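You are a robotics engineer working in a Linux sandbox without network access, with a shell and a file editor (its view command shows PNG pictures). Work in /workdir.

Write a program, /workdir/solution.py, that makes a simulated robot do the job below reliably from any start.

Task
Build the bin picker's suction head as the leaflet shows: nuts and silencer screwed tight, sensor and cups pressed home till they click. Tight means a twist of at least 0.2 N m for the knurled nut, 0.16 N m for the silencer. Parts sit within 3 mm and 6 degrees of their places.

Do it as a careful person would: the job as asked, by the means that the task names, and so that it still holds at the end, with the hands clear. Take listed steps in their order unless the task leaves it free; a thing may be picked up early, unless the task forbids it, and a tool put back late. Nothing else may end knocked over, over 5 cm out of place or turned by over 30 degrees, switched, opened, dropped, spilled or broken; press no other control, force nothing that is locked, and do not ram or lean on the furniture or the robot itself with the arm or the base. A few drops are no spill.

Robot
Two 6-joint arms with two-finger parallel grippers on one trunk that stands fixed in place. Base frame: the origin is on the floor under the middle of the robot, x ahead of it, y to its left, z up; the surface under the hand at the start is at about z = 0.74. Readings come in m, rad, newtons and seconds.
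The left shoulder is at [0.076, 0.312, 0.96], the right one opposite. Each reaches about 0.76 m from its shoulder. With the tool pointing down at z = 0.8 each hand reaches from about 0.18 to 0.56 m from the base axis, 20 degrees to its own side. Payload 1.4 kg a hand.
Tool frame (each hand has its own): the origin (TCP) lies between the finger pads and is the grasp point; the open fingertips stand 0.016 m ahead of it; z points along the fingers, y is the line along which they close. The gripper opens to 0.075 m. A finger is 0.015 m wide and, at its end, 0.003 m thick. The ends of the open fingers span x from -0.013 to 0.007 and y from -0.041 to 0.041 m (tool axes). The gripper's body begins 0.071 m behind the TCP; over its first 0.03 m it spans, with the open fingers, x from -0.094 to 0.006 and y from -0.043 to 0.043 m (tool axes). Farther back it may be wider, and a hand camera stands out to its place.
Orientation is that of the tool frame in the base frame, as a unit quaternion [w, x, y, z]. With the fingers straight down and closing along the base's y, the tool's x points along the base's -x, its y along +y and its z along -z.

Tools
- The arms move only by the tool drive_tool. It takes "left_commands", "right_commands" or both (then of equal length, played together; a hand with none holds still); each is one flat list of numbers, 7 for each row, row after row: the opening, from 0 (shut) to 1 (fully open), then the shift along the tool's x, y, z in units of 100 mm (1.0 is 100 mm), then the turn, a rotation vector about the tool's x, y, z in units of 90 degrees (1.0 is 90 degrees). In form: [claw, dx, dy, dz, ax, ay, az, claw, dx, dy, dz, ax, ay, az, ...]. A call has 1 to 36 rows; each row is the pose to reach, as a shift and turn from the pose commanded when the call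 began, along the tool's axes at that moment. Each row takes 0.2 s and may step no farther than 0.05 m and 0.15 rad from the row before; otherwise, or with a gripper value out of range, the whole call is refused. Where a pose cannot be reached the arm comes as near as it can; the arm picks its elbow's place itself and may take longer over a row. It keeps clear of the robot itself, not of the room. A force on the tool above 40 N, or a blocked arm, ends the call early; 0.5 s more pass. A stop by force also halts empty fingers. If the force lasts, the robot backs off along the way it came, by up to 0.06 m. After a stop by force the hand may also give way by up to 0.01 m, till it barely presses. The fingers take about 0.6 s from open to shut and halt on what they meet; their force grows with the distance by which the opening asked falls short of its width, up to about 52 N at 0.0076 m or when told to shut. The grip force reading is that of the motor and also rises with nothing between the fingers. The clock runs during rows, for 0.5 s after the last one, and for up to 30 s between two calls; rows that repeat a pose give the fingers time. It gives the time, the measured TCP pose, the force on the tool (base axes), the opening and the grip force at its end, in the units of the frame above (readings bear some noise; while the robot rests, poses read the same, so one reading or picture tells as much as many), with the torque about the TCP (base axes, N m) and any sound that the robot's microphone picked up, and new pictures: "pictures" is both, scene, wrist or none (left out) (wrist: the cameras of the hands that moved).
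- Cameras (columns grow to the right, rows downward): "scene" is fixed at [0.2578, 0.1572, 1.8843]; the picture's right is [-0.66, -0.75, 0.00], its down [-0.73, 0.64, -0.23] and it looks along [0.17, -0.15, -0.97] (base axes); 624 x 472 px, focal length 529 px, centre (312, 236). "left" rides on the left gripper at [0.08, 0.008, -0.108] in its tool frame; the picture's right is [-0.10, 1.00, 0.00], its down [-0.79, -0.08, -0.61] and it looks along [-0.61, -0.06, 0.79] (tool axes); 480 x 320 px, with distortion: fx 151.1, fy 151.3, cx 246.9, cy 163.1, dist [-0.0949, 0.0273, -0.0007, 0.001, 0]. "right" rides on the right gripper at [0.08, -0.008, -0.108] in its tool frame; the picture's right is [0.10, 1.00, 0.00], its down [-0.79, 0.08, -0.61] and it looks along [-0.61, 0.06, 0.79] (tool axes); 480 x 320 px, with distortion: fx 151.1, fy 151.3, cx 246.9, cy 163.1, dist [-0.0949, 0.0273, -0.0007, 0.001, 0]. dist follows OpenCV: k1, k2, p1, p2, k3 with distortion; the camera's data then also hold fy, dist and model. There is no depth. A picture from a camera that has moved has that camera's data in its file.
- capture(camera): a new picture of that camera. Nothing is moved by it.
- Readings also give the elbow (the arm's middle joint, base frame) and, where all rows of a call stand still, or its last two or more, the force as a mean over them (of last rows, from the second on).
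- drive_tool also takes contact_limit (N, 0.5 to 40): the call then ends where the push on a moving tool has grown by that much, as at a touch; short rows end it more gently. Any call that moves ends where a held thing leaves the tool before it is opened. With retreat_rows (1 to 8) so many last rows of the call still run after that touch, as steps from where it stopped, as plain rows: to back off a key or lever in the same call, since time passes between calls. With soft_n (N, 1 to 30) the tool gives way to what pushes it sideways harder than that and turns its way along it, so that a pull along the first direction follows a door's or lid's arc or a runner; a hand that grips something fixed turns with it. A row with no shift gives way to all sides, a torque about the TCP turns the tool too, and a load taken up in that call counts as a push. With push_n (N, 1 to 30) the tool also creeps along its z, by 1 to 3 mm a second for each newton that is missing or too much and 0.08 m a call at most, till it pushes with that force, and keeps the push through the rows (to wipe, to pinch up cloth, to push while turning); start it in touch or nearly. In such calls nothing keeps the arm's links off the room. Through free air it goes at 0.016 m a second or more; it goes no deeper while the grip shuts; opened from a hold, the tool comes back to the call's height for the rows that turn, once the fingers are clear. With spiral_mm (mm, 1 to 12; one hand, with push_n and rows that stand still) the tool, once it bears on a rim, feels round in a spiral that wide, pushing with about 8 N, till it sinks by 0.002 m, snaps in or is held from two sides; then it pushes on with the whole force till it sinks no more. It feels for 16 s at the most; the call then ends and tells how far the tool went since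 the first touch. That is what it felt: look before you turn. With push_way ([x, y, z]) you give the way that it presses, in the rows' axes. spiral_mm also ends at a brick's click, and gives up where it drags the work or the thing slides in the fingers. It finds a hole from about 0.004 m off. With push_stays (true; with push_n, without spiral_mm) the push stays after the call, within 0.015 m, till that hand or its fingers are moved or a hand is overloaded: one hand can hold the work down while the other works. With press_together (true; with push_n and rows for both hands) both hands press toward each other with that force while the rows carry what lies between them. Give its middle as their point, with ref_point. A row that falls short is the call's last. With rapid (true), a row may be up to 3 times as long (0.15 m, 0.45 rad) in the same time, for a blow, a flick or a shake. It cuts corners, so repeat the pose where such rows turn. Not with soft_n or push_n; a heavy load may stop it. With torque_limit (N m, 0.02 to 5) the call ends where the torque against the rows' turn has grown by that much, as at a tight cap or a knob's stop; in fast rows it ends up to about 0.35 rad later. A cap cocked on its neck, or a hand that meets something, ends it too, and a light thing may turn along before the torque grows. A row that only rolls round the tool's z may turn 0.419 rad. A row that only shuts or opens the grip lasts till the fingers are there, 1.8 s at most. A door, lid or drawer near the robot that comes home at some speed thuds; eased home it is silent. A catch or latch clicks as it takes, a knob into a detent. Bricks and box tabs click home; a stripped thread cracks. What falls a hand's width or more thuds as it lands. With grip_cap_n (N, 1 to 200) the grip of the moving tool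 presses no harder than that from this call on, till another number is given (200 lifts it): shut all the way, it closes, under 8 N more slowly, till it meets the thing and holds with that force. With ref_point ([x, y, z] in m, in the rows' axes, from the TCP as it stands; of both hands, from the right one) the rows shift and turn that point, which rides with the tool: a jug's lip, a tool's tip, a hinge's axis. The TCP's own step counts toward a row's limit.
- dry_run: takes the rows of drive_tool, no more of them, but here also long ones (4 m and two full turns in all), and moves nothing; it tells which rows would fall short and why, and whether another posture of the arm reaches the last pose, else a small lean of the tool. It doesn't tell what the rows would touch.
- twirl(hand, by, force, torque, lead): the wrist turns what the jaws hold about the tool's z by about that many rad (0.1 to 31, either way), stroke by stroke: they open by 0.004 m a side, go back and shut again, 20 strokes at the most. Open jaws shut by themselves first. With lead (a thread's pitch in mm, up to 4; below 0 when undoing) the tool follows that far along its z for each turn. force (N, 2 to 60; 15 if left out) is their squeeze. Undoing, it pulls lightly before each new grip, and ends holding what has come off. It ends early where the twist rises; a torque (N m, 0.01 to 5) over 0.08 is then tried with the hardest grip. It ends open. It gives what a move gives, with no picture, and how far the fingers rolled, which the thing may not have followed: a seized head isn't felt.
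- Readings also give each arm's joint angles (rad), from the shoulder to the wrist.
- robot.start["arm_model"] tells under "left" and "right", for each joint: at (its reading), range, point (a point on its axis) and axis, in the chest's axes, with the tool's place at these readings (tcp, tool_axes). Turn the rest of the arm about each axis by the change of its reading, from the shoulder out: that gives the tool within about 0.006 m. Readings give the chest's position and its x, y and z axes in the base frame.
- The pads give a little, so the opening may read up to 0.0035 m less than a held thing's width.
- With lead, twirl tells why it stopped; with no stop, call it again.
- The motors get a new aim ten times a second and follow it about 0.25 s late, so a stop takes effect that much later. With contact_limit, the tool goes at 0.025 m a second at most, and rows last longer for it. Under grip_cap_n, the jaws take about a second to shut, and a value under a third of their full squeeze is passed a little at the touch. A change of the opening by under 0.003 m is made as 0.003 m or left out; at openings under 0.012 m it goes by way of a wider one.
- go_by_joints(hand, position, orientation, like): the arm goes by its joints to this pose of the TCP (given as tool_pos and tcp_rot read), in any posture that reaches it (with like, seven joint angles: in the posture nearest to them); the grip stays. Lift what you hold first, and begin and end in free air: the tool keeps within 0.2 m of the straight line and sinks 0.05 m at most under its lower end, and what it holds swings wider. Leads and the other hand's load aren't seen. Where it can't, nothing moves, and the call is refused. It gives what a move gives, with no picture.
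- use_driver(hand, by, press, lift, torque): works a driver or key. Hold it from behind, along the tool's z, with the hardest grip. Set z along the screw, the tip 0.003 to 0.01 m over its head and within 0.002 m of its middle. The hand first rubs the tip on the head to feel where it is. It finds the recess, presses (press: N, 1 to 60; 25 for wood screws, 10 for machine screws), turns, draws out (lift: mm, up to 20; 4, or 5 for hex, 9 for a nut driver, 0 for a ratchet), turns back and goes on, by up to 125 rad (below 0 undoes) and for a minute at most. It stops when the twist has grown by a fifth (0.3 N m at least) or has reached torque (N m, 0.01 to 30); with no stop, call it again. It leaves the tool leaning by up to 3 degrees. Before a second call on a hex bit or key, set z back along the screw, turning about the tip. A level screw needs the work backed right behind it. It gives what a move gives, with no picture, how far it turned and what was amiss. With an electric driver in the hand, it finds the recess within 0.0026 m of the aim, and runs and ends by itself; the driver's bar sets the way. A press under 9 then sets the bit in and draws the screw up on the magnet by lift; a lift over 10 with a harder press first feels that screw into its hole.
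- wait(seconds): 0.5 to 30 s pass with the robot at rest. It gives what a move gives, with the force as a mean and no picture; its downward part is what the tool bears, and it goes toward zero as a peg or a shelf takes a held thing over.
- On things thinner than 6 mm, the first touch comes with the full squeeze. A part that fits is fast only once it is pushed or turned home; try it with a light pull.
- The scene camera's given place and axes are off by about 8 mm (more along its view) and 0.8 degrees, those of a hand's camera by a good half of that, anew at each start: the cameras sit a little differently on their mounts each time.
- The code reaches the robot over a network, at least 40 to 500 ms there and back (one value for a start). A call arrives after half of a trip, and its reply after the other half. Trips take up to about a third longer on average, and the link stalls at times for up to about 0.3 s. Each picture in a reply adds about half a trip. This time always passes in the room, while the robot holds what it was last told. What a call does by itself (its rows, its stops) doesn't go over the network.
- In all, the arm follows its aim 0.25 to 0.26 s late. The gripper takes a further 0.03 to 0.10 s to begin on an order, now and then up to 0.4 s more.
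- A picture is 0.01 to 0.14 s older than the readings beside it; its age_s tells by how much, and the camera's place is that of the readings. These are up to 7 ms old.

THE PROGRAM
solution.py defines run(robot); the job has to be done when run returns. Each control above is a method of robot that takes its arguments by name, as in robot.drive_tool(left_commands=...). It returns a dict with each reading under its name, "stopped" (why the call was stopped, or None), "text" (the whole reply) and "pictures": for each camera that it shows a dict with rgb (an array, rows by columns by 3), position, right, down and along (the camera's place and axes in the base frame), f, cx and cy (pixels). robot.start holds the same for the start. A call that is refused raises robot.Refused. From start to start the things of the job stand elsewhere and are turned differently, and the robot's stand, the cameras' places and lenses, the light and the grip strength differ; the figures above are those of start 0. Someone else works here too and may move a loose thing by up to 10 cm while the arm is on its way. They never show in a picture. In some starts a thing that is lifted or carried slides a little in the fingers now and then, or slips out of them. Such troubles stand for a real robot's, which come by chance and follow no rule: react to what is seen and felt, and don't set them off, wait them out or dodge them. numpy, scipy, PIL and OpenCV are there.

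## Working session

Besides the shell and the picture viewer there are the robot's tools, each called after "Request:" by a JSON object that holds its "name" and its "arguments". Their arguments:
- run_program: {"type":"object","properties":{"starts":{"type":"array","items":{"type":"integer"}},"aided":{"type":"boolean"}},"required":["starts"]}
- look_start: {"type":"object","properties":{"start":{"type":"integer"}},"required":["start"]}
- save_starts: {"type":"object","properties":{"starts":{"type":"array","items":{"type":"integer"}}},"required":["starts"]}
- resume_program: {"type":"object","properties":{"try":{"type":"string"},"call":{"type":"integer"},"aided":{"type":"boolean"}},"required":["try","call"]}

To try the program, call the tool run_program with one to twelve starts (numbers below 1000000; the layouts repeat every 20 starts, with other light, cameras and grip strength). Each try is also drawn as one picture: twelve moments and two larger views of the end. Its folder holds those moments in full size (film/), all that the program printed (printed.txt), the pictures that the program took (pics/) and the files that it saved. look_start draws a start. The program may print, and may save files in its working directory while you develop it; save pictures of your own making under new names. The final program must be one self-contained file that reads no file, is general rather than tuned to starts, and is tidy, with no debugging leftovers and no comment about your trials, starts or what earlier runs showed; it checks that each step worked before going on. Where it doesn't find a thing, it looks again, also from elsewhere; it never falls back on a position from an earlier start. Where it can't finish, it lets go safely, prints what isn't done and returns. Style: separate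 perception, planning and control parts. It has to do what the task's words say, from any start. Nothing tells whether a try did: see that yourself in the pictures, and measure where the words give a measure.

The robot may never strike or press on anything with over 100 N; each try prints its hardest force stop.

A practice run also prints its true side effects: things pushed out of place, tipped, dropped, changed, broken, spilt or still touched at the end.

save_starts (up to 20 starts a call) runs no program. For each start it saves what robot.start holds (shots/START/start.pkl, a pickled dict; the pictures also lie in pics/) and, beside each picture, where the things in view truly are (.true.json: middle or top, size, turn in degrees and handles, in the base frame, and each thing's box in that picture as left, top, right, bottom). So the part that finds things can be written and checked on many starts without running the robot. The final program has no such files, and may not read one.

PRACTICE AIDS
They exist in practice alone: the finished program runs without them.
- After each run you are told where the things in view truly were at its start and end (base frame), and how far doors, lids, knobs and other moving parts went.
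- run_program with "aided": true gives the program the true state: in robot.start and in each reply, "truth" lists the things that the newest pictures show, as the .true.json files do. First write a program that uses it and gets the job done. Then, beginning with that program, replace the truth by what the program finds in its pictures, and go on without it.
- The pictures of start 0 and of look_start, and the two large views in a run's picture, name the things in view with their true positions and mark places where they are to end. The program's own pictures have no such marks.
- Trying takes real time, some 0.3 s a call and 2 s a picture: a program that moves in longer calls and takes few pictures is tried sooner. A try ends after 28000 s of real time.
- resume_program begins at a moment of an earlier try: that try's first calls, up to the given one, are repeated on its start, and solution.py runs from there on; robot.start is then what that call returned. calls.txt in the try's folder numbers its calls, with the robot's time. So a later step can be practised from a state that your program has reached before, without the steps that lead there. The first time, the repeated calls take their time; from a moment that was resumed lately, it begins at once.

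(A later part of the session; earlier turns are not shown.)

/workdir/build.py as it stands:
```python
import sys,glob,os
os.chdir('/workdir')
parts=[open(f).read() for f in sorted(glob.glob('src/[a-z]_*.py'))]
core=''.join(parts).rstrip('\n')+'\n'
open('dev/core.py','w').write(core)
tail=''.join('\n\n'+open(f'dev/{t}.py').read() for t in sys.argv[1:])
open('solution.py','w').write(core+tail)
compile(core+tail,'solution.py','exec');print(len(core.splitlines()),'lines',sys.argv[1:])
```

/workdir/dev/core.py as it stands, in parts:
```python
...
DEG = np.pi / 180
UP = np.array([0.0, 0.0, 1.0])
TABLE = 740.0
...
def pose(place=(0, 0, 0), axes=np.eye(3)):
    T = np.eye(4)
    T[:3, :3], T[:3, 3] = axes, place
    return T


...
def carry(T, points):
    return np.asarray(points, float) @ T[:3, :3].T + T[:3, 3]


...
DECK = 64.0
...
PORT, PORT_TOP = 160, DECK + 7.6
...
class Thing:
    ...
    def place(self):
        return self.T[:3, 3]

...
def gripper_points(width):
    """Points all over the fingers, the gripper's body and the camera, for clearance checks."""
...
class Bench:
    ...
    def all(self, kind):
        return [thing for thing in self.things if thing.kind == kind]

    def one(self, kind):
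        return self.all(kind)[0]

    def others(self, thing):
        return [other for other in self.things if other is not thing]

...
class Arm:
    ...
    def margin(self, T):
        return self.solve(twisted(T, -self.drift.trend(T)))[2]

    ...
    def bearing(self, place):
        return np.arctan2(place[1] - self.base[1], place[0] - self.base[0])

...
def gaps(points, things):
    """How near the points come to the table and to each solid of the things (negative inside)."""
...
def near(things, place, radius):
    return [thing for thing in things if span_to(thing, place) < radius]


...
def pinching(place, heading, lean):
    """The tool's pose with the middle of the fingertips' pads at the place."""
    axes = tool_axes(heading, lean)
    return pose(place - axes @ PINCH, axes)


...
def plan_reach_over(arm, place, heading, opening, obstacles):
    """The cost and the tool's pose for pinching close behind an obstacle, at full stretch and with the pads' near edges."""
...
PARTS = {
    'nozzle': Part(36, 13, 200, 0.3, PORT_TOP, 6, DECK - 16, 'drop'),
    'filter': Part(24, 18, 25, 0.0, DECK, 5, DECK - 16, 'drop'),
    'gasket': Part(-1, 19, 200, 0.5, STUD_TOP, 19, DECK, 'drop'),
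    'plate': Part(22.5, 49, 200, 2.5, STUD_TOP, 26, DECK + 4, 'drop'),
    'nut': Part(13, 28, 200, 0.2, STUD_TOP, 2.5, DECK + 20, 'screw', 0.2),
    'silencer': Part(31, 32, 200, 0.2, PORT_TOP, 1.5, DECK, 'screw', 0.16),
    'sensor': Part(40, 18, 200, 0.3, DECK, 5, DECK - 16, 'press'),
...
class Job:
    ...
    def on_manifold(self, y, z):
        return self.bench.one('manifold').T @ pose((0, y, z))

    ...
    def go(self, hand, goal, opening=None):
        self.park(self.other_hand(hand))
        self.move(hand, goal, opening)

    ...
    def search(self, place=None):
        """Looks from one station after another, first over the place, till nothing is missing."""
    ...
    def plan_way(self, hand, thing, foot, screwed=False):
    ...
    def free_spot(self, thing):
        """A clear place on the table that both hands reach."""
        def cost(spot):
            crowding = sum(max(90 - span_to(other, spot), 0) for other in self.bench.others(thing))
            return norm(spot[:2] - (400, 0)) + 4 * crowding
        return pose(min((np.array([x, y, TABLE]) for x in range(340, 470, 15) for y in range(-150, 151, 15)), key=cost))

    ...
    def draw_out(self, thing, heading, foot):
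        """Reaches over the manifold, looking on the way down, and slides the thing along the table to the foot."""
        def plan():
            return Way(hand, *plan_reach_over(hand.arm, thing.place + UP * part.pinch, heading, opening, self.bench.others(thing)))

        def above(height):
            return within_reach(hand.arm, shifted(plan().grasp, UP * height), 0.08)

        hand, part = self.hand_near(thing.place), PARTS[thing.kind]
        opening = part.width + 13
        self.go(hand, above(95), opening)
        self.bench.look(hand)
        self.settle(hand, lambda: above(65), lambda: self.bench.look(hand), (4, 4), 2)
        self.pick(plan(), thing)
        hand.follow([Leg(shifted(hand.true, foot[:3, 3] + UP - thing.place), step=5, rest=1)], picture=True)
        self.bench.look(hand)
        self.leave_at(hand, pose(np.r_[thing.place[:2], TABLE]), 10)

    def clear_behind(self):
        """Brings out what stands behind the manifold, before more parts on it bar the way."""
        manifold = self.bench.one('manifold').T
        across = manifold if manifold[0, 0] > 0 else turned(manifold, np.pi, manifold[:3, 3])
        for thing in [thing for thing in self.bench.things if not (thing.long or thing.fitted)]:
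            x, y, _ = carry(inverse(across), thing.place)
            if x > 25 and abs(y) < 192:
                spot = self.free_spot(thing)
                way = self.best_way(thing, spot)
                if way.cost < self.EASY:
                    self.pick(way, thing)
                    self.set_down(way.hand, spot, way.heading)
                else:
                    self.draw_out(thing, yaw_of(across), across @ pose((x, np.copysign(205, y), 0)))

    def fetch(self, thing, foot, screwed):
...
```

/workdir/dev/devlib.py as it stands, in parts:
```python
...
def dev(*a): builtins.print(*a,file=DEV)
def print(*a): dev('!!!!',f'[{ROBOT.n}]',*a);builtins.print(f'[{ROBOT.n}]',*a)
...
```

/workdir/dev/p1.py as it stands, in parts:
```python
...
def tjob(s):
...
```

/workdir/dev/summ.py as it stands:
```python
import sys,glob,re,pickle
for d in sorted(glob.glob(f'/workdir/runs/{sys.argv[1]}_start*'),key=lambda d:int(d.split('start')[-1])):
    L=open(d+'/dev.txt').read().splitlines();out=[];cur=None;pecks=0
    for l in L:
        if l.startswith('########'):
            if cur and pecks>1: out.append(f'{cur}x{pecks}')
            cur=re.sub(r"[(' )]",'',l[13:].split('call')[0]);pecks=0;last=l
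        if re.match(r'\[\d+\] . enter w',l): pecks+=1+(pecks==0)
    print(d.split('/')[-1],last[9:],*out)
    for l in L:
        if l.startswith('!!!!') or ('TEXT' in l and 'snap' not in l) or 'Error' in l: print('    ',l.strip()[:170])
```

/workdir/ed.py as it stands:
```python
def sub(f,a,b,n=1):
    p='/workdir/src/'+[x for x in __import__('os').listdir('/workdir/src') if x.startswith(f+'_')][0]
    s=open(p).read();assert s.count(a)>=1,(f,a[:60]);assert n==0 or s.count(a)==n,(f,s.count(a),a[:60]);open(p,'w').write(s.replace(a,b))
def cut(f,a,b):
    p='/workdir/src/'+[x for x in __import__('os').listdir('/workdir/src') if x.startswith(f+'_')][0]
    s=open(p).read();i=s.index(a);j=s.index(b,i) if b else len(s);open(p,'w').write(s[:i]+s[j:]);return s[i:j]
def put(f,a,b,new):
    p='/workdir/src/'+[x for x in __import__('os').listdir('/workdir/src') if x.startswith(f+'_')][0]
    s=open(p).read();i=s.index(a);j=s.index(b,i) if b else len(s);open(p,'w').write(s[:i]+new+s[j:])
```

```bash
cd /workdir; python3 - <<'E'
from ed import *
sub('g',"STUD_TOP, 2.5, DECK + 20","STUD_TOP, 2, DECK + 20")
sub('g',"PORT_TOP, 1.5, DECK, ","PORT_TOP, 1.2, DECK, ")
E
python3 build.py devlib; cd dev; export OMP_NUM_THREADS=1 OPENBLAS_NUM_THREADS=1; cat > p5.py <<'E'
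from p1 import *
job=tjob(5);h=job.hands[0];b=job.bench;nut=max(b.all('nut'),key=lambda t:t.place[0]);b.things.remove(nut)
def best(p,obs):
    pts=gripper_points(38);obs=near(obs,p,200);o=[]
    for lean in np.arange(15,62,3)*DEG:
        for sw in np.arange(-90,91,10)*DEG:
            T=pinching(p,h.arm.bearing(p)+sw,lean);m=h.arm.margin(T)
            if m>0.1: o.append((min(gaps(carry(T,pts),obs).min(),8)+min(m,0.3),round(lean/DEG),round(sw/DEG),m))
    return max(o) if o else (-99,0,0,0)
for stage in(0,1):
    if stage:
        for k,y in(('nozzle',PORT),('gasket',0),('plate',0)): b.one(k).T=job.on_manifold(y,PARTS[k].seat)
    for y in(290,260,230,200,170,140,110):
        print(stage,y,*[f'{g:5.1f}/{l:2d}/{s:3d}' for x in(625,640,655,670,685,700) for g,l,s,m in[best(np.array([x,y,753.]),b.things)]])
E
python3 p5.py
```

```text
1647 lines ['devlib']
0 290   6.4/21/-20   6.2/24/  0   6.0/27/  0   5.8/33/ 10   5.7/36/  0   5.6/39/  0
0 260   5.9/30/-50   6.2/24/  0   6.0/30/  0   5.8/33/  0   5.7/36/-10   5.5/39/-10
0 230   6.3/21/ 10   6.1/27/ 10   6.0/30/  0   5.8/33/-10   5.5/39/-30  -1.0/42/-10
0 200   5.0/24/ 10   6.1/27/  0   5.9/30/ 10   5.5/39/-40  -1.0/42/-30  -0.3/48/-20
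0 170   2.9/24/ 10   6.0/27/ 10   5.2/30/ 10   0.1/48/-50   0.2/48/-40  -1.6/48/-30
0 140  -0.3/27/ 20   5.9/30/ 10   1.5/33/ 10  -1.9/54/-50   1.9/48/-40  -0.8/54/-40
0 110  -0.8/30/ 20   5.5/33/ 20   2.6/42/ 20  -7.4/48/-40  -6.5/54/-40  -6.5/54/-30
1 290   6.4/21/  0   6.2/24/  0   6.0/27/  0   5.8/33/ 10   5.7/36/  0   5.6/39/  0
1 260   6.4/21/ 10   6.2/24/  0   6.0/30/  0   5.8/33/  0   5.7/36/-10   5.6/42/-10
1 230   6.3/21/ 10   6.1/27/ 10   6.0/30/  0   5.8/33/-10   5.6/42/-20   5.5/45/-20
1 200  -0.4/24/ 20   5.5/27/ 10   5.8/30/-20   5.5/42/-40   5.5/51/-40   5.5/48/-30
1 170  -3.5/24/  0   3.2/27/ 10   1.9/30/-10   5.4/51/-50   5.5/51/-40   5.3/51/-40
1 140  -5.5/27/  0  -0.3/30/ 20   0.1/33/ 10   5.3/51/-50   2.4/51/-40  -0.8/54/-40
1 110  -5.2/36/ 20  -1.2/39/ 20  -1.8/48/ 20  -7.4/48/-40  -6.5/54/-40  -6.5/54/-30
```

```bash
cd /workdir; python3 - <<'E'
from ed import *
sub('g','''        """Reaches over the manifold, looking on the way down, and slides the thing along the table to the foot."""''',
'''        """Slides the thing along the table to the foot, if a hand that reaches over the manifold gets at it."""''')
sub('g','''        self.go(hand, above(95), opening)
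''','''        if plan().cost > 2 * self.EASY:
            return
        self.go(hand, above(95), opening)
''')
E
python3 build.py devlib; cd dev; export OMP_NUM_THREADS=1 OPENBLAS_NUM_THREADS=1; cat > p6.py <<'E'
from p1 import *
job=tjob(5);h=job.hands[0];b=job.bench;nut=max(b.all('nut'),key=lambda t:t.place[0]);spot=job.free_spot(nut)
for stage in(0,1):
    if stage:
        for k,y in(('nozzle',PORT),('gasket',0),('plate',0)): b.one(k).T=job.on_manifold(y,PARTS[k].seat)
    for y in(260,230,200,170,140):
        o=[]
        for x in(608,625,645,665,685):
            nut.T=pose((x,y,TABLE));w=job.plan_way(h,nut,spot)
            c=plan_reach_over(h.arm,nut.place+UP*13,0,41,b.others(nut))[0] if not stage else job.plan_way(h,nut,job.on_manifold(104,DECK+20),True).cost
            o.append(f'{w.cost:5.1f}/{c:5.1f}')
        print(stage,y,*o,sep='  ',flush=True)
E
python3 p6.py
```

```text
1649 lines ['devlib']
0  260    5.2/ 50.1    2.3/  0.0    1.1/  0.0    1.6/  0.0    2.1/ 29.2
0  230   38.8/ 13.0    1.2/  0.0    1.2/  0.0    1.8/  3.3    3.6/ 53.7
0  200  156.4/ 20.4    2.4/  0.0    1.4/  0.0    3.0/ 10.7   55.6/ 60.7
0  170  200.7/ 30.3    6.0/  0.0    1.5/  0.0   31.6/ 20.5    4.7/ 69.8
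0  140  281.4/ 42.7   42.2/  0.0    1.8/  3.3    8.1/ 32.7    8.7/ 81.4
1  260    2.0/  5.2    1.0/  3.6    1.1/  3.6    1.6/  4.2    2.1/  4.6
1  230   38.9/ 43.5    1.2/  3.7    1.2/  3.7    1.8/  4.3    2.5/  5.0
1  200  338.6/343.2   43.6/ 46.7    1.9/  4.4    3.0/  5.5    4.1/  6.8
1  170  397.6/402.2  110.5/113.7    4.7/  7.2    6.9/ 10.6    4.7/  8.9
1  140  508.3/511.5  193.8/196.4   16.0/ 18.5    8.1/198.7    8.7/325.1
```

```bash
cd /workdir; python3 - <<'E'
from ed import *
sub('g','''        """Slides the thing along the table to the foot, if a hand that reaches over the manifold gets at it."""''',
'''        """Reaches over the manifold, looking on the way down, and slides the thing along the table to the foot."""''')
sub('g','''        if plan().cost > 2 * self.EASY:
            return
''','')
sub('g','''                else:
                    self.draw_out(''','''                elif x < 75:
                    self.draw_out(''')
E
python3 build.py devlib
```

```text
1647 lines ['devlib']
```

Request:
{"name": "run_program", "arguments": {"starts": [5,109,110,111,112,113,114,115,116,117,118,119], "aided": true}}

```text
start 5: the program ran to its end; ended at 1438 s after 456 calls; force stops 0; side effects: none; picture: runs/033_start5/film.png
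truly, at the start (base frame, m): filter cartridge middle [0.476, -0.18, 0.757], turned -90.0 degrees; filter cartridge middle [0.476, -0.264, 0.757], turned -90.0 degrees; filter cartridge middle [0.476, -0.306, 0.757], turned -90.0 degrees; filter cartridge middle [0.476, -0.39, 0.757], turned -90.0 degrees; ejector nozzle middle [0.476, -0.222, 0.764], turned -90.0 degrees; gasket middle [0.581, -0.305, 0.756], turned -90.0 degrees; cup plate middle [0.581, 0.405, 0.769], turned -90.0 degrees; knurled nut middle [0.416, 0.11, 0.748], turned -90.0 degrees; knurled nut middle [0.608, 0.207, 0.748], turned -110.0 degrees; silencer middle [0.61, -0.136, 0.758], turned -76.0 degrees; proximity sensor middle [0.476, -0.348, 0.766], turned -90.0 degrees; large suction cup middle [0.476, 0.478, 0.763], turned -90.0 degrees; small suction cup middle [0.476, 0.416, 0.763], turned -90.0 degrees; small suction cup middle [0.476, 0.292, 0.763], turned -90.0 degrees; large suction cup middle [0.476, 0.354, 0.763], turned -90.0 degrees
truly, at the end (base frame, m): gasket middle [0.566, 0.049, 0.806], turned -90.0 degrees; cup plate middle [0.565, 0.05, 0.823], turned -90.0 degrees; knurled nut middle [0.566, -0.054, 0.832], turned -132.0 degrees; knurled nut middle [0.566, 0.154, 0.832], turned 177.0 degrees; silencer middle [0.566, 0.21, 0.822], turned 11.0 degrees; proximity sensor middle [0.566, -0.11, 0.81], turned -63.0 degrees; large suction cup middle [0.565, 0.11, 0.845], turned -154.0 degrees; small suction cup middle [0.565, 0.07, 0.845], turned -151.0 degrees; small suction cup middle [0.565, 0.03, 0.845], turned -117.0 degrees; large suction cup middle [0.565, -0.01, 0.845], turned -149.0 degrees
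[24] Trying again, as the nut is not between the jaws.
[456] The suction head is built.

start 109: the program ran to its end; ended at 1126 s after 369 calls; force stops 0; side effects: none; picture: runs/033_start109/film.png
truly, at the start (base frame, m): filter cartridge middle [0.476, -0.18, 0.757], turned -90.0 degrees; filter cartridge middle [0.476, -0.264, 0.757], turned -90.0 degrees; filter cartridge middle [0.476, -0.306, 0.757], turned -90.0 degrees; filter cartridge middle [0.476, -0.39, 0.757], turned -90.0 degrees; ejector nozzle middle [0.476, -0.222, 0.764], turned -90.0 degrees; gasket middle [0.581, -0.305, 0.756], turned -90.0 degrees; cup plate middle [0.581, 0.405, 0.769], turned -90.0 degrees; knurled nut middle [0.493, 0.021, 0.748], turned -53.0 degrees; knurled nut middle [0.51, 0.213, 0.748], turned -99.0 degrees; silencer middle [0.383, -0.015, 0.758], turned -112.0 degrees; proximity sensor middle [0.476, -0.348, 0.766], turned -90.0 degrees; large suction cup middle [0.476, 0.478, 0.763], turned -90.0 degrees; small suction cup middle [0.476, 0.416, 0.763], turned -90.0 degrees; small suction cup middle [0.476, 0.292, 0.763], turned -90.0 degrees; large suction cup middle [0.476, 0.354, 0.763], turned -90.0 degrees
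truly, at the end (base frame, m): gasket middle [0.566, 0.049, 0.806], turned -90.0 degrees; cup plate middle [0.566, 0.05, 0.823], turned -90.0 degrees; knurled nut middle [0.566, -0.054, 0.832], turned -79.0 degrees; knurled nut middle [0.566, 0.154, 0.832], turned -126.0 degrees; silencer middle [0.566, 0.21, 0.822], turned -78.0 degrees; proximity sensor middle [0.566, -0.11, 0.81], turned -63.0 degrees; large suction cup middle [0.566, 0.11, 0.845], turned -154.0 degrees; small suction cup middle [0.566, 0.07, 0.845], turned -141.0 degrees; small suction cup middle [0.566, 0.03, 0.845], turned -117.0 degrees; large suction cup middle [0.566, -0.01, 0.845], turned -149.0 degrees
[369] The suction head is built.

start 110: the program ran to its end; ended at 1224 s after 404 calls; force stops 0; side effects: none; picture: runs/033_start110/film.png
truly, at the start (base frame, m): filter cartridge middle [0.476, -0.18, 0.757], turned -90.0 degrees; filter cartridge middle [0.476, -0.264, 0.757], turned -90.0 degrees; filter cartridge middle [0.476, -0.306, 0.757], turned -90.0 degrees; filter cartridge middle [0.476, -0.39, 0.757], turned -90.0 degrees; ejector nozzle middle [0.476, -0.222, 0.764], turned -90.0 degrees; gasket middle [0.581, -0.305, 0.756], turned -90.0 degrees; cup plate middle [0.581, 0.405, 0.769], turned -90.0 degrees; knurled nut middle [0.41, 0.049, 0.748], turned -75.0 degrees; knurled nut middle [0.492, 0.157, 0.748], turned -123.0 degrees; silencer middle [0.478, -0.027, 0.758], turned -58.0 degrees; proximity sensor middle [0.476, -0.348, 0.766], turned -90.0 degrees; large suction cup middle [0.476, 0.478, 0.763], turned -90.0 degrees; small suction cup middle [0.476, 0.416, 0.763], turned -90.0 degrees; small suction cup middle [0.476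, 0.292, 0.763], turned -90.0 degrees; large suction cup middle [0.476, 0.354, 0.763], turned -90.0 degrees
truly, at the end (base frame, m): gasket middle [0.566, 0.05, 0.806], turned -90.0 degrees; cup plate middle [0.566, 0.049, 0.823], turned -90.0 degrees; knurled nut middle [0.566, -0.054, 0.832], turned -123.0 degrees; knurled nut middle [0.566, 0.154, 0.832], turned -143.0 degrees; silencer middle [0.566, 0.21, 0.822], turned -30.0 degrees; proximity sensor middle [0.566, -0.11, 0.81], turned -62.0 degrees; large suction cup middle [0.566, 0.109, 0.845], turned -153.0 degrees; small suction cup middle [0.566, 0.069, 0.845], turned -140.0 degrees; small suction cup middle [0.566, 0.029, 0.845], turned -117.0 degrees; large suction cup middle [0.566, -0.011, 0.845], turned -151.0 degrees
[404] The suction head is built.

start 111: the program ran to its end; ended at 1195 s after 388 calls; force stops 0; side effects: none; picture: runs/033_start111/film.png
truly, at the start (base frame, m): filter cartridge middle [0.476, -0.18, 0.757], turned -90.0 degrees; filter cartridge middle [0.476, -0.264, 0.757], turned -90.0 degrees; filter cartridge middle [0.476, -0.306, 0.757], turned -90.0 degrees; filter cartridge middle [0.476, -0.39, 0.757], turned -90.0 degrees; ejector nozzle middle [0.476, -0.222, 0.764], turned -90.0 degrees; gasket middle [0.581, -0.305, 0.756], turned -90.0 degrees; cup plate middle [0.581, 0.405, 0.769], turned -90.0 degrees; knurled nut middle [0.444, 0.072, 0.748], turned -70.0 degrees; knurled nut middle [0.383, 0.099, 0.748], turned -64.0 degrees; silencer middle [0.428, -0.005, 0.758], turned -125.0 degrees; proximity sensor middle [0.476, -0.348, 0.766], turned -90.0 degrees; large suction cup middle [0.476, 0.478, 0.763], turned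 -90.0 degrees; small suction cup middle [0.476, 0.416, 0.763], turned -90.0 degrees; small suction cup middle [0.476, 0.292, 0.763], turned -90.0 degrees; large suction cup middle [0.476, 0.354, 0.763], turned -90.0 degrees
truly, at the end (base frame, m): gasket middle [0.566, 0.049, 0.806], turned -90.0 degrees; cup plate middle [0.566, 0.05, 0.823], turned -90.0 degrees; knurled nut middle [0.566, -0.054, 0.832], turned -115.0 degrees; knurled nut middle [0.566, 0.154, 0.832], turned -72.0 degrees; silencer middle [0.566, 0.21, 0.822], turned -99.0 degrees; proximity sensor middle [0.566, -0.11, 0.81], turned -62.0 degrees; large suction cup middle [0.565, 0.11, 0.845], turned -154.0 degrees; small suction cup middle [0.566, 0.07, 0.845], turned -138.0 degrees; small suction cup middle [0.566, 0.03, 0.845], turned -117.0 degrees; large suction cup middle [0.566, -0.01, 0.845], turned -149.0 degrees
[388] The suction head is built.

start 112: the program ran to its end; ended at 1231 s after 404 calls; force stops 0; side effects: none; picture: runs/033_start112/film.png
truly, at the start (base frame, m): filter cartridge middle [0.476, -0.18, 0.757], turned -90.0 degrees; filter cartridge middle [0.476, -0.264, 0.757], turned -90.0 degrees; filter cartridge middle [0.476, -0.306, 0.757], turned -90.0 degrees; filter cartridge middle [0.476, -0.39, 0.757], turned -90.0 degrees; ejector nozzle middle [0.476, -0.222, 0.764], turned -90.0 degrees; gasket middle [0.581, -0.305, 0.756], turned -90.0 degrees; cup plate middle [0.581, 0.405, 0.769], turned -90.0 degrees; knurled nut middle [0.448, 0.015, 0.748], turned -95.0 degrees; knurled nut middle [0.496, 0.087, 0.748], turned -124.0 degrees; silencer middle [0.372, -0.026, 0.758], turned -105.0 degrees; proximity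 sensor middle [0.476, -0.348, 0.766], turned -90.0 degrees; large suction cup middle [0.476, 0.478, 0.763], turned -90.0 degrees; small suction cup middle [0.476, 0.416, 0.763], turned -90.0 degrees; small suction cup middle [0.476, 0.292, 0.763], turned -90.0 degrees; large suction cup middle [0.476, 0.354, 0.763], turned -90.0 degrees
truly, at the end (base frame, m): gasket middle [0.565, 0.05, 0.806], turned -90.0 degrees; cup plate middle [0.565, 0.051, 0.823], turned -90.0 degrees; knurled nut middle [0.566, -0.054, 0.832], turned -134.0 degrees; knurled nut middle [0.566, 0.154, 0.832], turned -156.0 degrees; silencer middle [0.566, 0.21, 0.822], turned -68.0 degrees; proximity sensor middle [0.566, -0.11, 0.81], turned -62.0 degrees; large suction cup middle [0.565, 0.111, 0.845], turned -154.0 degrees; small suction cup middle [0.565, 0.071, 0.845], turned -142.0 degrees; small suction cup middle [0.565, 0.031, 0.845], turned -117.0 degrees; large suction cup middle [0.565, -0.009, 0.845], turned -149.0 degrees
[189] Trying again, as the nut is not where it was.
[404] The suction head is built.

start 113: the program ran to its end; ended at 3476 s after 1620 calls; force stops 0; side effects: none; picture: runs/033_start113/film.png
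truly, at the start (base frame, m): filter cartridge middle [0.476, -0.18, 0.757], turned -90.0 degrees; filter cartridge middle [0.476, -0.264, 0.757], turned -90.0 degrees; filter cartridge middle [0.476, -0.306, 0.757], turned -90.0 degrees; filter cartridge middle [0.476, -0.39, 0.757], turned -90.0 degrees; ejector nozzle middle [0.476, -0.222, 0.764], turned -90.0 degrees; gasket middle [0.581, -0.305, 0.756], turned -90.0 degrees; cup plate middle [0.581, 0.405, 0.769], turned -90.0 degrees; knurled nut middle [0.452, 0.097, 0.748], turned -59.0 degrees; knurled nut middle [0.456, 0.222, 0.748], turned -84.0 degrees; silencer middle [0.486, -0.025, 0.758], turned -120.0 degrees; proximity sensor middle [0.476, -0.348, 0.766], turned -90.0 degrees; large suction cup middle [0.476, 0.478, 0.763], turned -90.0 degrees; small suction cup middle [0.476, 0.416, 0.763], turned -90.0 degrees; small suction cup middle [0.476, 0.292, 0.763], turned -90.0 degrees; large suction cup middle [0.476, 0.354, 0.763], turned -90.0 degrees
truly, at the end (base frame, m): ejector nozzle middle [0.566, 0.21, 0.808], turned -48.0 degrees; gasket middle [0.566, 0.049, 0.806], turned -90.0 degrees; cup plate middle [0.566, 0.051, 0.823], turned -90.0 degrees; knurled nut middle [0.566, -0.054, 0.832], turned 51.0 degrees; knurled nut middle [0.566, 0.154, 0.832], turned -112.0 degrees; silencer middle [0.486, -0.025, 0.758], turned -120.0 degrees; proximity sensor middle [0.476, -0.348, 0.766], turned -90.0 degrees; small suction cup middle [0.476, 0.416, 0.763], turned -90.0 degrees; small suction cup middle [0.476, 0.292, 0.763], turned -90.0 degrees; large suction cup middle [0.476, 0.354, 0.763], turned -90.0 degrees
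[157] Trying again, as the right arm was stopped: stopped in row 9 (right hand): the held thing left the tool; the commanded pose is now the measured one.
[527] Trying again, as the nut does not get tight.
[890] Trying again, as the nut does not get tight.
[1253] Trying again, as the nut does not get tight.
[1617] Trying again, as the nut does not get tight.
[1619] Stopped, as the nut is not where it was.
[1620] Not done: nut at -104 mm along the manifold, silencer at 160 mm along the manifold, sensor at -160 mm along the manifold, small cup at -20 mm along the manifold, small cup at 20 mm along the manifold, large cup at -60 mm along the manifold, large cup at 60 mm along the manifold

start 114: the program ran to its end; ended at 1272 s after 368 calls; force stops 0; side effects: none; picture: runs/033_start114/film.png
truly, at the start (base frame, m): filter cartridge middle [0.476, -0.18, 0.757], turned -90.0 degrees; filter cartridge middle [0.476, -0.264, 0.757], turned -90.0 degrees; filter cartridge middle [0.476, -0.306, 0.757], turned -90.0 degrees; filter cartridge middle [0.476, -0.39, 0.757], turned -90.0 degrees; ejector nozzle middle [0.476, -0.222, 0.764], turned -90.0 degrees; gasket middle [0.581, -0.305, 0.756], turned -90.0 degrees; cup plate middle [0.581, 0.405, 0.769], turned -90.0 degrees; knurled nut middle [0.482, 0.136, 0.748], turned -57.0 degrees; knurled nut middle [0.464, 0.083, 0.748], turned -113.0 degrees; silencer middle [0.503, -0.117, 0.758], turned -115.0 degrees; proximity sensor middle [0.476, -0.348, 0.766], turned -90.0 degrees; large suction cup middle [0.476, 0.478, 0.763], turned -90.0 degrees; small suction cup middle [0.476, 0.416, 0.763], turned -90.0 degrees; small suction cup middle [0.476, 0.292, 0.763], turned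 -90.0 degrees; large suction cup middle [0.476, 0.354, 0.763], turned -90.0 degrees
truly, at the end (base frame, m): gasket middle [0.565, 0.05, 0.806], turned -90.0 degrees; cup plate middle [0.565, 0.05, 0.823], turned -90.0 degrees; knurled nut middle [0.566, 0.154, 0.832], turned -76.0 degrees; knurled nut middle [0.566, -0.054, 0.832], turned -157.0 degrees; silencer middle [0.566, 0.21, 0.822], turned -82.0 degrees; proximity sensor middle [0.566, -0.11, 0.81], turned -63.0 degrees; large suction cup middle [0.565, 0.11, 0.845], turned -154.0 degrees; small suction cup middle [0.565, 0.07, 0.845], turned -141.0 degrees; small suction cup middle [0.565, 0.03, 0.845], turned -117.0 degrees; large suction cup middle [0.565, -0.01, 0.845], turned -149.0 degrees
[368] The suction head is built.

start 115: the program ran to its end; ended at 1268 s after 405 calls; force stops 0; side effects: none; picture: runs/033_start115/film.png
truly, at the start (base frame, m): filter cartridge middle [0.476, -0.18, 0.757], turned -90.0 degrees; filter cartridge middle [0.476, -0.264, 0.757], turned -90.0 degrees; filter cartridge middle [0.476, -0.306, 0.757], turned -90.0 degrees; filter cartridge middle [0.476, -0.39, 0.757], turned -90.0 degrees; ejector nozzle middle [0.476, -0.222, 0.764], turned -90.0 degrees; gasket middle [0.581, -0.305, 0.756], turned -90.0 degrees; cup plate middle [0.581, 0.405, 0.769], turned -90.0 degrees; knurled nut middle [0.501, 0.071, 0.748], turned -74.0 degrees; knurled nut middle [0.447, 0.198, 0.748], turned -97.0 degrees; silencer middle [0.409, 0.03, 0.758], turned -78.0 degrees; proximity sensor middle [0.476, -0.348, 0.766], turned -90.0 degrees; large suction cup middle [0.476, 0.478, 0.763], turned -90.0 degrees; small suction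 cup middle [0.476, 0.416, 0.763], turned -90.0 degrees; small suction cup middle [0.476, 0.292, 0.763], turned -90.0 degrees; large suction cup middle [0.476, 0.354, 0.763], turned -90.0 degrees
truly, at the end (base frame, m): gasket middle [0.565, 0.05, 0.806], turned -90.0 degrees; cup plate middle [0.565, 0.051, 0.823], turned -90.0 degrees; knurled nut middle [0.566, -0.054, 0.832], turned -84.0 degrees; knurled nut middle [0.566, 0.154, 0.832], turned -118.0 degrees; silencer middle [0.566, 0.21, 0.822], turned -51.0 degrees; proximity sensor middle [0.566, -0.11, 0.81], turned -63.0 degrees; large suction cup middle [0.565, 0.111, 0.845], turned -154.0 degrees; small suction cup middle [0.565, 0.071, 0.845], turned -141.0 degrees; small suction cup middle [0.565, 0.031, 0.845], turned -117.0 degrees; large suction cup middle [0.565, -0.009, 0.845], turned -148.0 degrees
[405] The suction head is built.

start 116: the program ran to its end; ended at 2617 s after 1201 calls; force stops 0; side effects: none; picture: runs/033_start116/film.png
truly, at the start (base frame, m): filter cartridge middle [0.526, -0.23, 0.757], turned -90.0 degrees; filter cartridge middle [0.526, -0.314, 0.757], turned -90.0 degrees; filter cartridge middle [0.526, -0.356, 0.757], turned -90.0 degrees; filter cartridge middle [0.526, -0.44, 0.757], turned -90.0 degrees; ejector nozzle middle [0.526, -0.272, 0.764], turned -90.0 degrees; gasket middle [0.631, -0.355, 0.756], turned -90.0 degrees; cup plate middle [0.631, 0.355, 0.769], turned -90.0 degrees; knurled nut middle [0.477, 0.108, 0.748], turned -96.0 degrees; knurled nut middle [0.497, 0.057, 0.748], turned -103.0 degrees; silencer middle [0.57, -0.175, 0.758], turned -108.0 degrees; proximity sensor middle [0.526, -0.398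, 0.766], turned -90.0 degrees; large suction cup middle [0.526, 0.428, 0.763], turned -90.0 degrees; small suction cup middle [0.526, 0.366, 0.763], turned -90.0 degrees; small suction cup middle [0.526, 0.242, 0.763], turned -90.0 degrees; large suction cup middle [0.526, 0.304, 0.763], turned -90.0 degrees
truly, at the end (base frame, m): ejector nozzle middle [0.616, 0.159, 0.808], turned -25.0 degrees; gasket middle [0.615, -0.001, 0.806], turned -90.0 degrees; cup plate middle [0.616, 0.0, 0.823], turned -90.0 degrees; knurled nut middle [0.616, -0.104, 0.832], turned 155.0 degrees; knurled nut middle [0.616, 0.104, 0.832], turned -116.0 degrees; silencer middle [0.57, -0.175, 0.758], turned -108.0 degrees; proximity sensor middle [0.526, -0.398, 0.766], turned -90.0 degrees; large suction cup middle [0.526, 0.428, 0.763], turned -90.0 degrees; small suction cup middle [0.526, 0.366, 0.763], turned -90.0 degrees; small suction cup middle [0.526, 0.242, 0.763], turned -90.0 degrees; large suction cup middle [0.526, 0.304, 0.763], turned -90.0 degrees
[93] Trying again, as the left arm was stopped: stopped in row 7 (left hand): the held thing left the tool; the commanded pose is now the measured one.
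[521] Trying again, as the nut does not get tight.
[839] Trying again, as the nut does not get tight.
[1157] Trying again, as the nut does not get tight.
[1159] Trying again, as the nut is not where it was.
[1177] Trying again, as the nut cannot be found.
[1200] Stopped, as the nut cannot be found.
[1201] Not done: nut at -104 mm along the manifold, silencer at 160 mm along the manifold, sensor at -160 mm along the manifold, small cup at -20 mm along the manifold, small cup at 20 mm along the manifold, large cup at -60 mm along the manifold, large cup at 60 mm along the manifold

start 117: the program ran to its end; ended at 1250 s after 380 calls; force stops 0; side effects: none; picture: runs/033_start117/film.png
truly, at the start (base frame, m): filter cartridge middle [0.476, -0.18, 0.757], turned -90.0 degrees; filter cartridge middle [0.476, -0.264, 0.757], turned -90.0 degrees; filter cartridge middle [0.476, -0.306, 0.757], turned -90.0 degrees; filter cartridge middle [0.477, -0.391, 0.757], turned -88.0 degrees; ejector nozzle middle [0.476, -0.222, 0.764], turned -90.0 degrees; gasket middle [0.581, -0.305, 0.756], turned -90.0 degrees; cup plate middle [0.581, 0.405, 0.769], turned -90.0 degrees; knurled nut middle [0.424, 0.041, 0.748], turned -118.0 degrees; knurled nut middle [0.394, 0.109, 0.748], turned -112.0 degrees; silencer middle [0.51, -0.122, 0.758], turned -65.0 degrees; proximity sensor middle [0.476, -0.348, 0.766], turned -90.0 degrees; large suction cup middle [0.476, 0.478, 0.763], turned -90.0 degrees; small suction cup middle [0.476, 0.416, 0.763], turned -90.0 degrees; small suction cup middle [0.476, 0.292, 0.763], turned -90.0 degrees; large suction cup middle [0.476, 0.354, 0.763], turned -90.0 degrees
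truly, at the end (base frame, m): gasket middle [0.565, 0.049, 0.806], turned -90.0 degrees; cup plate middle [0.567, 0.049, 0.823], turned -90.0 degrees; knurled nut middle [0.566, -0.054, 0.832], turned -158.0 degrees; knurled nut middle [0.566, 0.154, 0.832], turned -122.0 degrees; silencer middle [0.566, 0.21, 0.822], turned -40.0 degrees; proximity sensor middle [0.566, -0.11, 0.81], turned -62.0 degrees; large suction cup middle [0.567, 0.109, 0.845], turned -154.0 degrees; small suction cup middle [0.567, 0.069, 0.845], turned -140.0 degrees; small suction cup middle [0.567, 0.029, 0.845], turned -117.0 degrees; large suction cup middle [0.567, -0.011, 0.845], turned -150.0 degrees
[169] Trying again, as the nut is not where it was.
[380] The suction head is built.

start 118: the program ran to its end; ended at 1169 s after 369 calls; force stops 0; side effects: none; picture: runs/033_start118/film.png
truly, at the start (base frame, m): filter cartridge middle [0.476, -0.18, 0.757], turned -90.0 degrees; filter cartridge middle [0.476, -0.264, 0.757], turned -90.0 degrees; filter cartridge middle [0.476, -0.306, 0.757], turned -90.0 degrees; filter cartridge middle [0.476, -0.39, 0.757], turned -90.0 degrees; ejector nozzle middle [0.476, -0.222, 0.764], turned -90.0 degrees; gasket middle [0.581, -0.305, 0.756], turned -90.0 degrees; cup plate middle [0.581, 0.405, 0.769], turned -90.0 degrees; knurled nut middle [0.483, 0.067, 0.748], turned -110.0 degrees; knurled nut middle [0.428, 0.202, 0.748], turned -63.0 degrees; silencer middle [0.422, -0.085, 0.758], turned -72.0 degrees; proximity sensor middle [0.476, -0.348, 0.766], turned -90.0 degrees; large suction cup middle [0.476, 0.478, 0.763], turned -90.0 degrees; small suction cup middle [0.476, 0.416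, 0.763], turned -90.0 degrees; small suction cup middle [0.476, 0.292, 0.763], turned -90.0 degrees; large suction cup middle [0.476, 0.354, 0.763], turned -90.0 degrees
truly, at the end (base frame, m): gasket middle [0.566, 0.05, 0.806], turned -90.0 degrees; cup plate middle [0.565, 0.05, 0.823], turned -90.0 degrees; knurled nut middle [0.566, -0.054, 0.832], turned -144.0 degrees; knurled nut middle [0.566, 0.154, 0.832], turned -87.0 degrees; silencer middle [0.566, 0.21, 0.822], turned -36.0 degrees; proximity sensor middle [0.566, -0.11, 0.81], turned -63.0 degrees; large suction cup middle [0.566, 0.11, 0.845], turned -154.0 degrees; small suction cup middle [0.565, 0.07, 0.845], turned -140.0 degrees; small suction cup middle [0.565, 0.03, 0.845], turned -117.0 degrees; large suction cup middle [0.565, -0.01, 0.845], turned -148.0 degrees
[369] The suction head is built.

start 119: the program ran to its end; ended at 1253 s after 383 calls; force stops 0; side effects: none; picture: runs/033_start119/film.png
truly, at the start (base frame, m): filter cartridge middle [0.476, -0.18, 0.757], turned -90.0 degrees; filter cartridge middle [0.476, -0.264, 0.757], turned -90.0 degrees; filter cartridge middle [0.476, -0.306, 0.757], turned -90.0 degrees; filter cartridge middle [0.476, -0.39, 0.757], turned -90.0 degrees; ejector nozzle middle [0.476, -0.222, 0.764], turned -90.0 degrees; gasket middle [0.585, -0.306, 0.756], turned -92.0 degrees; cup plate middle [0.581, 0.405, 0.769], turned -90.0 degrees; knurled nut middle [0.46, 0.082, 0.748], turned -99.0 degrees; knurled nut middle [0.387, 0.125, 0.748], turned -98.0 degrees; silencer middle [0.441, -0.091, 0.758], turned -114.0 degrees; proximity sensor middle [0.476, -0.348, 0.766], turned -90.0 degrees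; large suction cup middle [0.476, 0.478, 0.763], turned -90.0 degrees; small suction cup middle [0.476, 0.416, 0.763], turned -90.0 degrees; small suction cup middle [0.476, 0.292, 0.763], turned -90.0 degrees; large suction cup middle [0.476, 0.354, 0.763], turned -90.0 degrees
truly, at the end (base frame, m): gasket middle [0.566, 0.049, 0.806], turned -90.0 degrees; cup plate middle [0.566, 0.049, 0.823], turned -90.0 degrees; knurled nut middle [0.566, -0.054, 0.832], turned -143.0 degrees; knurled nut middle [0.566, 0.154, 0.832], turned -108.0 degrees; silencer middle [0.566, 0.21, 0.822], turned -80.0 degrees; proximity sensor middle [0.566, -0.11, 0.81], turned -62.0 degrees; large suction cup middle [0.565, 0.109, 0.845], turned -155.0 degrees; small suction cup middle [0.566, 0.069, 0.845], turned -141.0 degrees; small suction cup middle [0.566, 0.029, 0.845], turned -117.0 degrees; large suction cup middle [0.566, -0.011, 0.845], turned -149.0 degrees
[383] The suction head is built.
```

```bash
cd /workdir; python3 dev/summ.py 033 | grep -v "is built\|Not done" | cut -c1-150; sed -n '/^\[15[2-7]\]/,/^\[185\]/p' runs/033_start113/dev.txt | cut -c1-220
```

```text
033_start5 end call 456 t=1438 cpu=110 real=1712 filter,60x3 nut,104x2 nut,-104x2 smallcup,-20x3 largecup,-60x2 largecup,60x2
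     !!!! [24] Trying again, as the nut is not between the jaws.
033_start109 end call 369 t=1126 cpu=69 real=1426 nut,-104x2
033_start110 end call 404 t=1224 cpu=102 real=1564 smallcup,-20x3 largecup,60x5
033_start111 end call 388 t=1195 cpu=84 real=1518 smallcup,-20x3 largecup,60x3
033_start112 end call 404 t=1231 cpu=72 real=1528 nozzle,160x7 nut,104x2 smallcup,20x2
     !!!! [189] Trying again, as the nut is not where it was.
033_start113 end call 1620 t=3476 cpu=102 real=4286
     TEXT ['stopped in row 9 (right hand): the held thing left the tool; the commanded pose is now the measured one']
     !!!! [157] Trying again, as the right arm was stopped: stopped in row 9 (right hand): the held thing left the tool; the commanded pose is now the
     !!!! [527] Trying again, as the nut does not get tight.
     !!!! [890] Trying again, as the nut does not get tight.
     !!!! [1253] Trying again, as the nut does not get tight.
     !!!! [1617] Trying again, as the nut does not get tight.
     !!!! [1619] Stopped, as the nut is not where it was.
033_start114 end call 368 t=1272 cpu=74 real=1531
033_start115 end call 405 t=1268 cpu=77 real=1545 nozzle,160x6 gasket,0x2 smallcup,20x2
033_start116 end call 1201 t=2617 cpu=124 real=3170
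     TEXT ['stopped in row 7 (left hand): the held thing left the tool; the commanded pose is now the measured one']
     !!!! [93] Trying again, as the left arm was stopped: stopped in row 7 (left hand): the held thing left the tool; the commanded pose is now the me
     !!!! [521] Trying again, as the nut does not get tight.
     !!!! [839] Trying again, as the nut does not get tight.
     !!!! [1157] Trying again, as the nut does not get tight.
     !!!! [1159] Trying again, as the nut is not where it was.
     !!!! [1177] Trying again, as the nut cannot be found.
     !!!! [1200] Stopped, as the nut cannot be found.
033_start117 end call 380 t=1250 cpu=75 real=1541 nut,104x2 nut,-104x2
     !!!! [169] Trying again, as the nut is not where it was.
033_start118 end call 369 t=1169 cpu=79 real=1452 nut,104x2
033_start119 end call 383 t=1253 cpu=80 real=1546 plate,0x2 nut,-104x6 largecup,60x3
[152] l release q=0.83 sur=[-0.0 -1.5 0.3] nut:0.75 w=35.7 F=[0.3 -0.4 -0.9] Mz=0.03 off=[3.1 -2.3 3.9] [-0.0 -0.6 -0.0] TRUE=[566 154 832] 0/-113 e-t=[-0.6 -0.7 -0.2]
######## fit ('nut', -104) call 152 t=504 cpu=48 real=715
---- pick nut [451.6 97.8 740.0] r c=4.8 ln=42 h=45>[76, -24]
[153] l move w=35.7 F=[1.0 0.5 0.3] Mz=0.02 off=[2.9 1.6 0.7] [0.0 -0.3 0.2]
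[154] r move q=0.86 sur=[-3.4 -0.7 -1.5] nut:0.72 w=40.7 F=[2.7 3.2 -1.0] Mz=-0.07 off=[-3.5 0.1 -3.5] [-0.3 -0.2 0.6] TRUE=[452  97 748] 0/-59 e-t=[-0.7 -0.5 -1.0]
[155] r settle q=0.82 sur=[0.7 -0.8 0.3] nut:0.69 w=40.7 F=[-1.2 -1.1 1.1] Mz=-0.02 off=[-0.0 -0.6 -0.7] [-0.4 0.1 -0.3] TRUE=[452  97 748] 0/-59 e-t=[-0.5 -0.6 -0.4]
[156] r pick q=0.84 sur=[-0.1 -0.7 0.3] nut:0.60 w=25.6 F=[-0.0 0.1 0.9] Mz=0.04 TRUE=[453  96 748] 0/-59 e-t=[-1.3 0.2 -0.5]
[157] r move w=0.0 F=[0.3 0.5 0.2] Mz=0.01 off=[-114.2 147.3 -3.1] [0.2 -0.3 19.1] STOP stopped in row 9 (right hand): the held thing left the tool; the commanded pose is now the measured one
      TEXT ['stopped in row 9 (right hand): the held thing left the tool; the commanded pose is now the measured one']
!!!! [157] Trying again, as the right arm was stopped: stopped in row 9 (right hand): the held thing left the tool; the commanded pose is now the measured one.
######## recover (None,) call 157 t=524 cpu=52 real=738
[158] r move w=0.0 F=[-1.4 0.0 0.2] Mz=-0.02 off=[-1.8 1.4 9.7] [0.0 -0.2 -0.0]
[159] l move q=0.95 sur=[2.4 -2.4 0.5]  w=74.7 F=[1.0 0.1 1.5] Mz=-0.03 off=[4.2 -2.1 -1.6] [0.1 -0.3 -0.1]
######## fit ('nut', -104) call 159 t=533 cpu=53 real=750
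---- pick nut [475.2 70.6 740.0] r c=4.8 ln=42 h=42>[76, -24]
[160] l move w=74.7 F=[-2.1 -1.3 -0.7] Mz=0.03 off=[0.3 1.3 2.6] [0.0 -0.2 0.4]
[161] r move q=0.85 sur=[-0.4 0.6 0.0] nut:0.54 w=41.2 F=[0.1 0.3 -0.3] Mz=0.03 off=[-1.0 -0.7 0.7] [-0.3 0.6 -0.1] TRUE=[477  68 748] 180/131 e-t=[-1.3 -0.1 -0.6]
[162] r settle q=1.00 sur=[0.3 -0.1 -0.0] nut:0.44 w=41.2 F=[-0.5 -0.1 0.9] Mz=-0.01 off=[-0.5 -1.7 -1.8] [-0.2 0.7 0.2] TRUE=[477  68 748] 180/131 e-t=[-1.0 -0.4 -0.8]
[163] r pick q=0.91 sur=[0.9 -0.6 -0.2] nut:0.30 w=26.3 F=[-1.2 -1.1 0.5] Mz=-0.02 TRUE=[477  68 748] 180/131 e-t=[-1.0 -0.4 -0.4]
[164] r move q=0.88 sur=[0.0 -1.0 -0.2]  w=26.3 F=[0.5 1.3 -0.1] Mz=0.05 off=[-1.0 -1.0 -0.6] [-0.1 -0.4 0.0] TRUE=[566 -55 861] 180/116 e-t=[-1.4 -0.5 0.1]
      load q=0.44 moved=[0.0 -0.0 -3.7] [-0.0 0.0 0.0] foot=[567.4 -52.3 849.7] rv=[-0.1 -0.5 -16.1] e-t=[-1.4 -0.6 -3.6]
[165] r settle q=0.84 sur=[-0.5 1.2 0.5]  w=26.3 F=[-8.5 -3.5 0.3] Mz=-0.01 off=[-0.3 0.2 -0.8] [-0.1 0.4 -0.0] TRUE=[566 -54 851] 179/116 e-t=[-0.9 -0.3 -4.2]
      load q=0.44 moved=[0.0 -0.0 -0.0] [-0.0 0.0 0.0] foot=[567.8 -51.0 839.1] rv=[-0.2 0.4 -16.1] e-t=[-0.9 -0.3 -4.2]
[166] r enter q=0.82 sur=[-0.1 0.3 0.0]  w=26.3 F=[-0.2 0.7 0.8] Mz=0.02 off=[-1.3 -0.6 -5.1] [-0.1 0.6 -0.1] TRUE=[565 -55 838] 179/116 e-t=[-1.0 -0.1 -3.5]
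      load q=0.47 moved=[-0.0 0.0 0.1] [-0.0 0.0 -0.0] foot=[566.8 -51.8 826.9] rv=[-0.2 0.6 -16.2] e-t=[-1.0 -0.1 -3.4]
[167] r start_thread q=0.95 sur=[0.4 -1.2 -0.0]  w=26.4 F=[-1.6 -1.3 0.9] Mz=0.01 off=[-2.1 0.4 -6.0] [0.2 0.8 0.4] TRUE=[566 -54 832] 179/66 e-t=[-1.6 -0.5 -3.5]
[168] r go_back q=0.98 sur=[1.2 1.3 0.3] nut:0.26 w=39.4 F=[-6.5 -1.3 -0.1] Mz=-0.03 off=[2.0 1.3 2.5] [0.1 0.7 -0.1] TRUE=[565 -54 832] 180/66 e-t=[0.5 -0.5 -3.5]
[169] r screw_down w=26.1 F=[3.5 0.7 0.7] Mz=0.01 off=[0.5 0.7 -0.9] [0.4 -0.5 -0.1]
[170] r screw_down w=26.1 F=[5.6 2.1 0.8] Mz=0.04 off=[0.9 0.8 -0.6] [0.3 -0.4 -0.2]
[171] r screw_down w=26.1 F=[3.2 1.0 2.0] Mz=0.04 off=[1.8 1.4 -0.9] [0.2 -0.2 0.3]
[172] r screw_down w=26.1 F=[-2.8 -2.2 1.1] Mz=0.00 off=[1.1 0.7 -0.8] [0.2 -0.1 -0.1]
[173] r screw_down w=26.1 F=[-5.2 -3.2 1.5] Mz=0.04 off=[1.2 0.8 -0.7] [-0.1 0.1 0.1]
[174] r screw_down w=26.0 F=[-5.9 -4.1 1.5] Mz=0.03 off=[1.2 0.4 -0.8] [-0.1 -0.1 0.1]
[175] r screw_down w=26.0 F=[-3.1 -3.4 1.2] Mz=0.06 off=[1.0 0.7 -0.8] [0.1 0.0 0.0]
[176] r go_back w=39.0 F=[-1.0 0.1 0.3] Mz=-0.01 off=[1.0 0.4 1.9] [0.1 -0.1 -0.4]
[177] r screw_down w=25.6 F=[2.9 -0.0 1.9] Mz=0.03 off=[0.4 -0.1 2.3] [0.0 -0.1 -0.3]
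[178] r screw_down w=25.6 F=[1.0 -0.1 1.6] Mz=0.03 off=[0.5 0.9 2.5] [0.3 -0.0 0.1]
[179] r screw_down w=25.6 F=[2.9 0.7 3.7] Mz=0.05 off=[0.5 0.7 2.5] [0.1 -0.0 0.4]
[180] r screw_down w=25.6 F=[-2.8 -1.4 3.0] Mz=0.04 off=[0.2 0.6 2.3] [0.2 -0.0 0.2]
[181] r screw_down w=25.6 F=[-3.7 -2.3 3.6] Mz=0.04 off=[0.4 0.1 2.3] [-0.2 -0.3 0.1]
[182] r screw_down w=25.6 F=[-4.8 -3.6 2.8] Mz=0.02 off=[0.1 0.2 2.6] [-0.0 -0.0 0.4]
[183] r screw_down w=25.6 F=[-6.9 -5.5 2.0] Mz=0.00 off=[-0.1 0.0 2.2] [-0.2 0.1 0.1]
[184] r go_back w=38.6 F=[-6.3 -0.9 -0.0] Mz=-0.07 off=[1.2 -0.6 1.5] [0.3 0.1 -0.2]
[185] r screw_down w=26.4 F=[4.8 0.8 2.5] Mz=0.03 off=[0.3 0.8 1.8] [0.3 -0.2 0.3]
```

```bash
cd /workdir; cat > dev/t1.py <<'E'
import re,sys
L=open(f'/workdir/runs/{sys.argv[1]}/dev.txt').read().splitlines();a,b=map(int,sys.argv[2:4]);out=''
for l in L:
    m=re.match(r'\[(\d+)\] . (\w+) (.*)w=(\S+) F=\[(.*?)\] Mz=(\S+)',l)
    if m and a<=int(m[1])<=b:
        t=re.search(r'TRUE=\[\s*\d+\s+\S+\s+(\d+)\] (\S+)',l)
        if m[2]=='go_back': out+=f'\n[{m[1]}] '+(f'<{t[1]} {t[2]}> ' if t else '')
        else: out+=f'{"T" if m[2]=="tighten" else ""}{m[6]}'+(f'(w{m[4]})' if out.endswith(('] ','> ')) else '')+' '
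print(out)
E
python3 dev/t1.py 033_start113 170 340;  python3 dev/t1.py 033_start116 190 330
```

```text
0.04 0.04 0.00 0.04 0.03 0.06 
[176] 0.03(w25.6) 0.03 0.05 0.04 0.04 0.02 0.00 
[184] 0.03(w26.4) 0.03 0.01 0.05 0.03 0.03 0.03 
[192] 0.03(w26.1) 0.04 0.00 0.06 0.01 0.04 0.04 
[200] <832 180/27> -0.01(w25.8) 0.03 0.04 0.03 0.05 0.09 0.06 
[208] 0.02(w26.4) 0.06 0.03 0.07 0.07 0.06 0.04 
[216] 0.00(w25.6) 0.03 0.05 0.02 0.00 0.02 0.06 
[224] 0.03(w26.3) 0.04 0.04 0.08 0.05 0.06 0.04 
[232] <832 180/-19> 0.01(w26.1) 0.03 0.07 0.00 0.02 0.01 0.00 
[240] 0.06(w25.6) 0.05 0.00 0.11 0.02 0.01 0.03 
[248] 0.05(w25.7) 0.04 0.04 0.04 0.03 0.05 0.04 
[256] 0.06(w26.4) 0.02 0.05 0.00 0.05 0.00 0.00 
[264] <832 180/-52> -0.04(w25.7) 0.04 0.00 0.01 0.01 0.01 0.07 
[272] 0.02(w26.4) 0.03 0.05 0.07 0.06 0.05 0.00 
[280] 0.02(w25.6) 0.02 0.02 0.04 0.02 0.01 0.05 
[288] 0.04(w26.3) 0.07 0.03 0.04 0.09 0.01 0.00 
[296] <832 180/-109> 0.04(w26.2) 0.03 0.03 0.06 0.02 0.02 0.01 
[304] 0.02(w25.8) 0.03 0.06 0.09 0.04 0.00 0.01 
[312] 0.04(w26.4) 0.00 0.04 0.01 0.02 0.06 0.06 
[320] 0.01(w25.5) 0.09 0.01 0.06 0.01 0.02 0.00 
[328] <832 180/-160> 0.04(w25.7) 0.07 0.04 -0.01 0.00 0.01 0.00 
[336] 0.03(w26.4) 0.04 0.04 0.03 
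T-0.07 T0.22 T0.35 T0.37 T0.34 0.03 -0.03 -0.03 0.01 -0.02 -0.02 -0.05 0.02 -0.02 -0.03 0.03 0.04 
[207] <832 180/-12> 0.03(w25.6) 0.03 0.05 0.06 0.02 0.11 
[214] 0.05(w26.4) 0.05 0.05 0.07 0.05 0.06 
[221] 0.10(w26.4) 0.04 0.05 0.05 0.05 0.05 
[228] 0.03(w25.6) 0.05 0.07 0.05 0.05 0.01 
[235] <832 180/24> 0.03(w26.4) 0.00 0.06 0.05 0.08 0.06 
[242] 0.06(w26.2) 0.06 0.04 0.01 0.00 0.04 
[249] 0.05(w25.6) 0.06 0.05 0.05 -0.02 0.04 
[256] 0.02(w26.2) 0.03 0.03 0.02 -0.01 0.00 
[263] <832 180/64> 0.04(w26.4) 0.02 0.01 0.01 0.03 0.00 
[270] 0.09(w25.6) 0.06 0.01 0.03 -0.01 0.01 
[277] 0.01(w26.2) 0.06 0.02 0.03 0.05 0.01 
[284] 0.05(w26.4) 0.01 0.05 0.02 0.04 0.01 
[291] <832 180/103> 0.03(w25.6) 0.02 0.03 0.04 0.03 0.07 
[298] 0.04(w26.4) 0.06 0.03 0.02 0.01 0.05 
[305] 0.00(w26.2) 0.04 0.02 0.04 0.05 0.04 
[312] 0.02(w25.8) 0.05 0.06 0.03 0.01 0.05 
[319] <832 180/148> 0.05(w26.4) 0.02 0.05 -0.01 0.03 0.02 
[326] 0.04(w25.6) 0.00 0.05 0.02 
```

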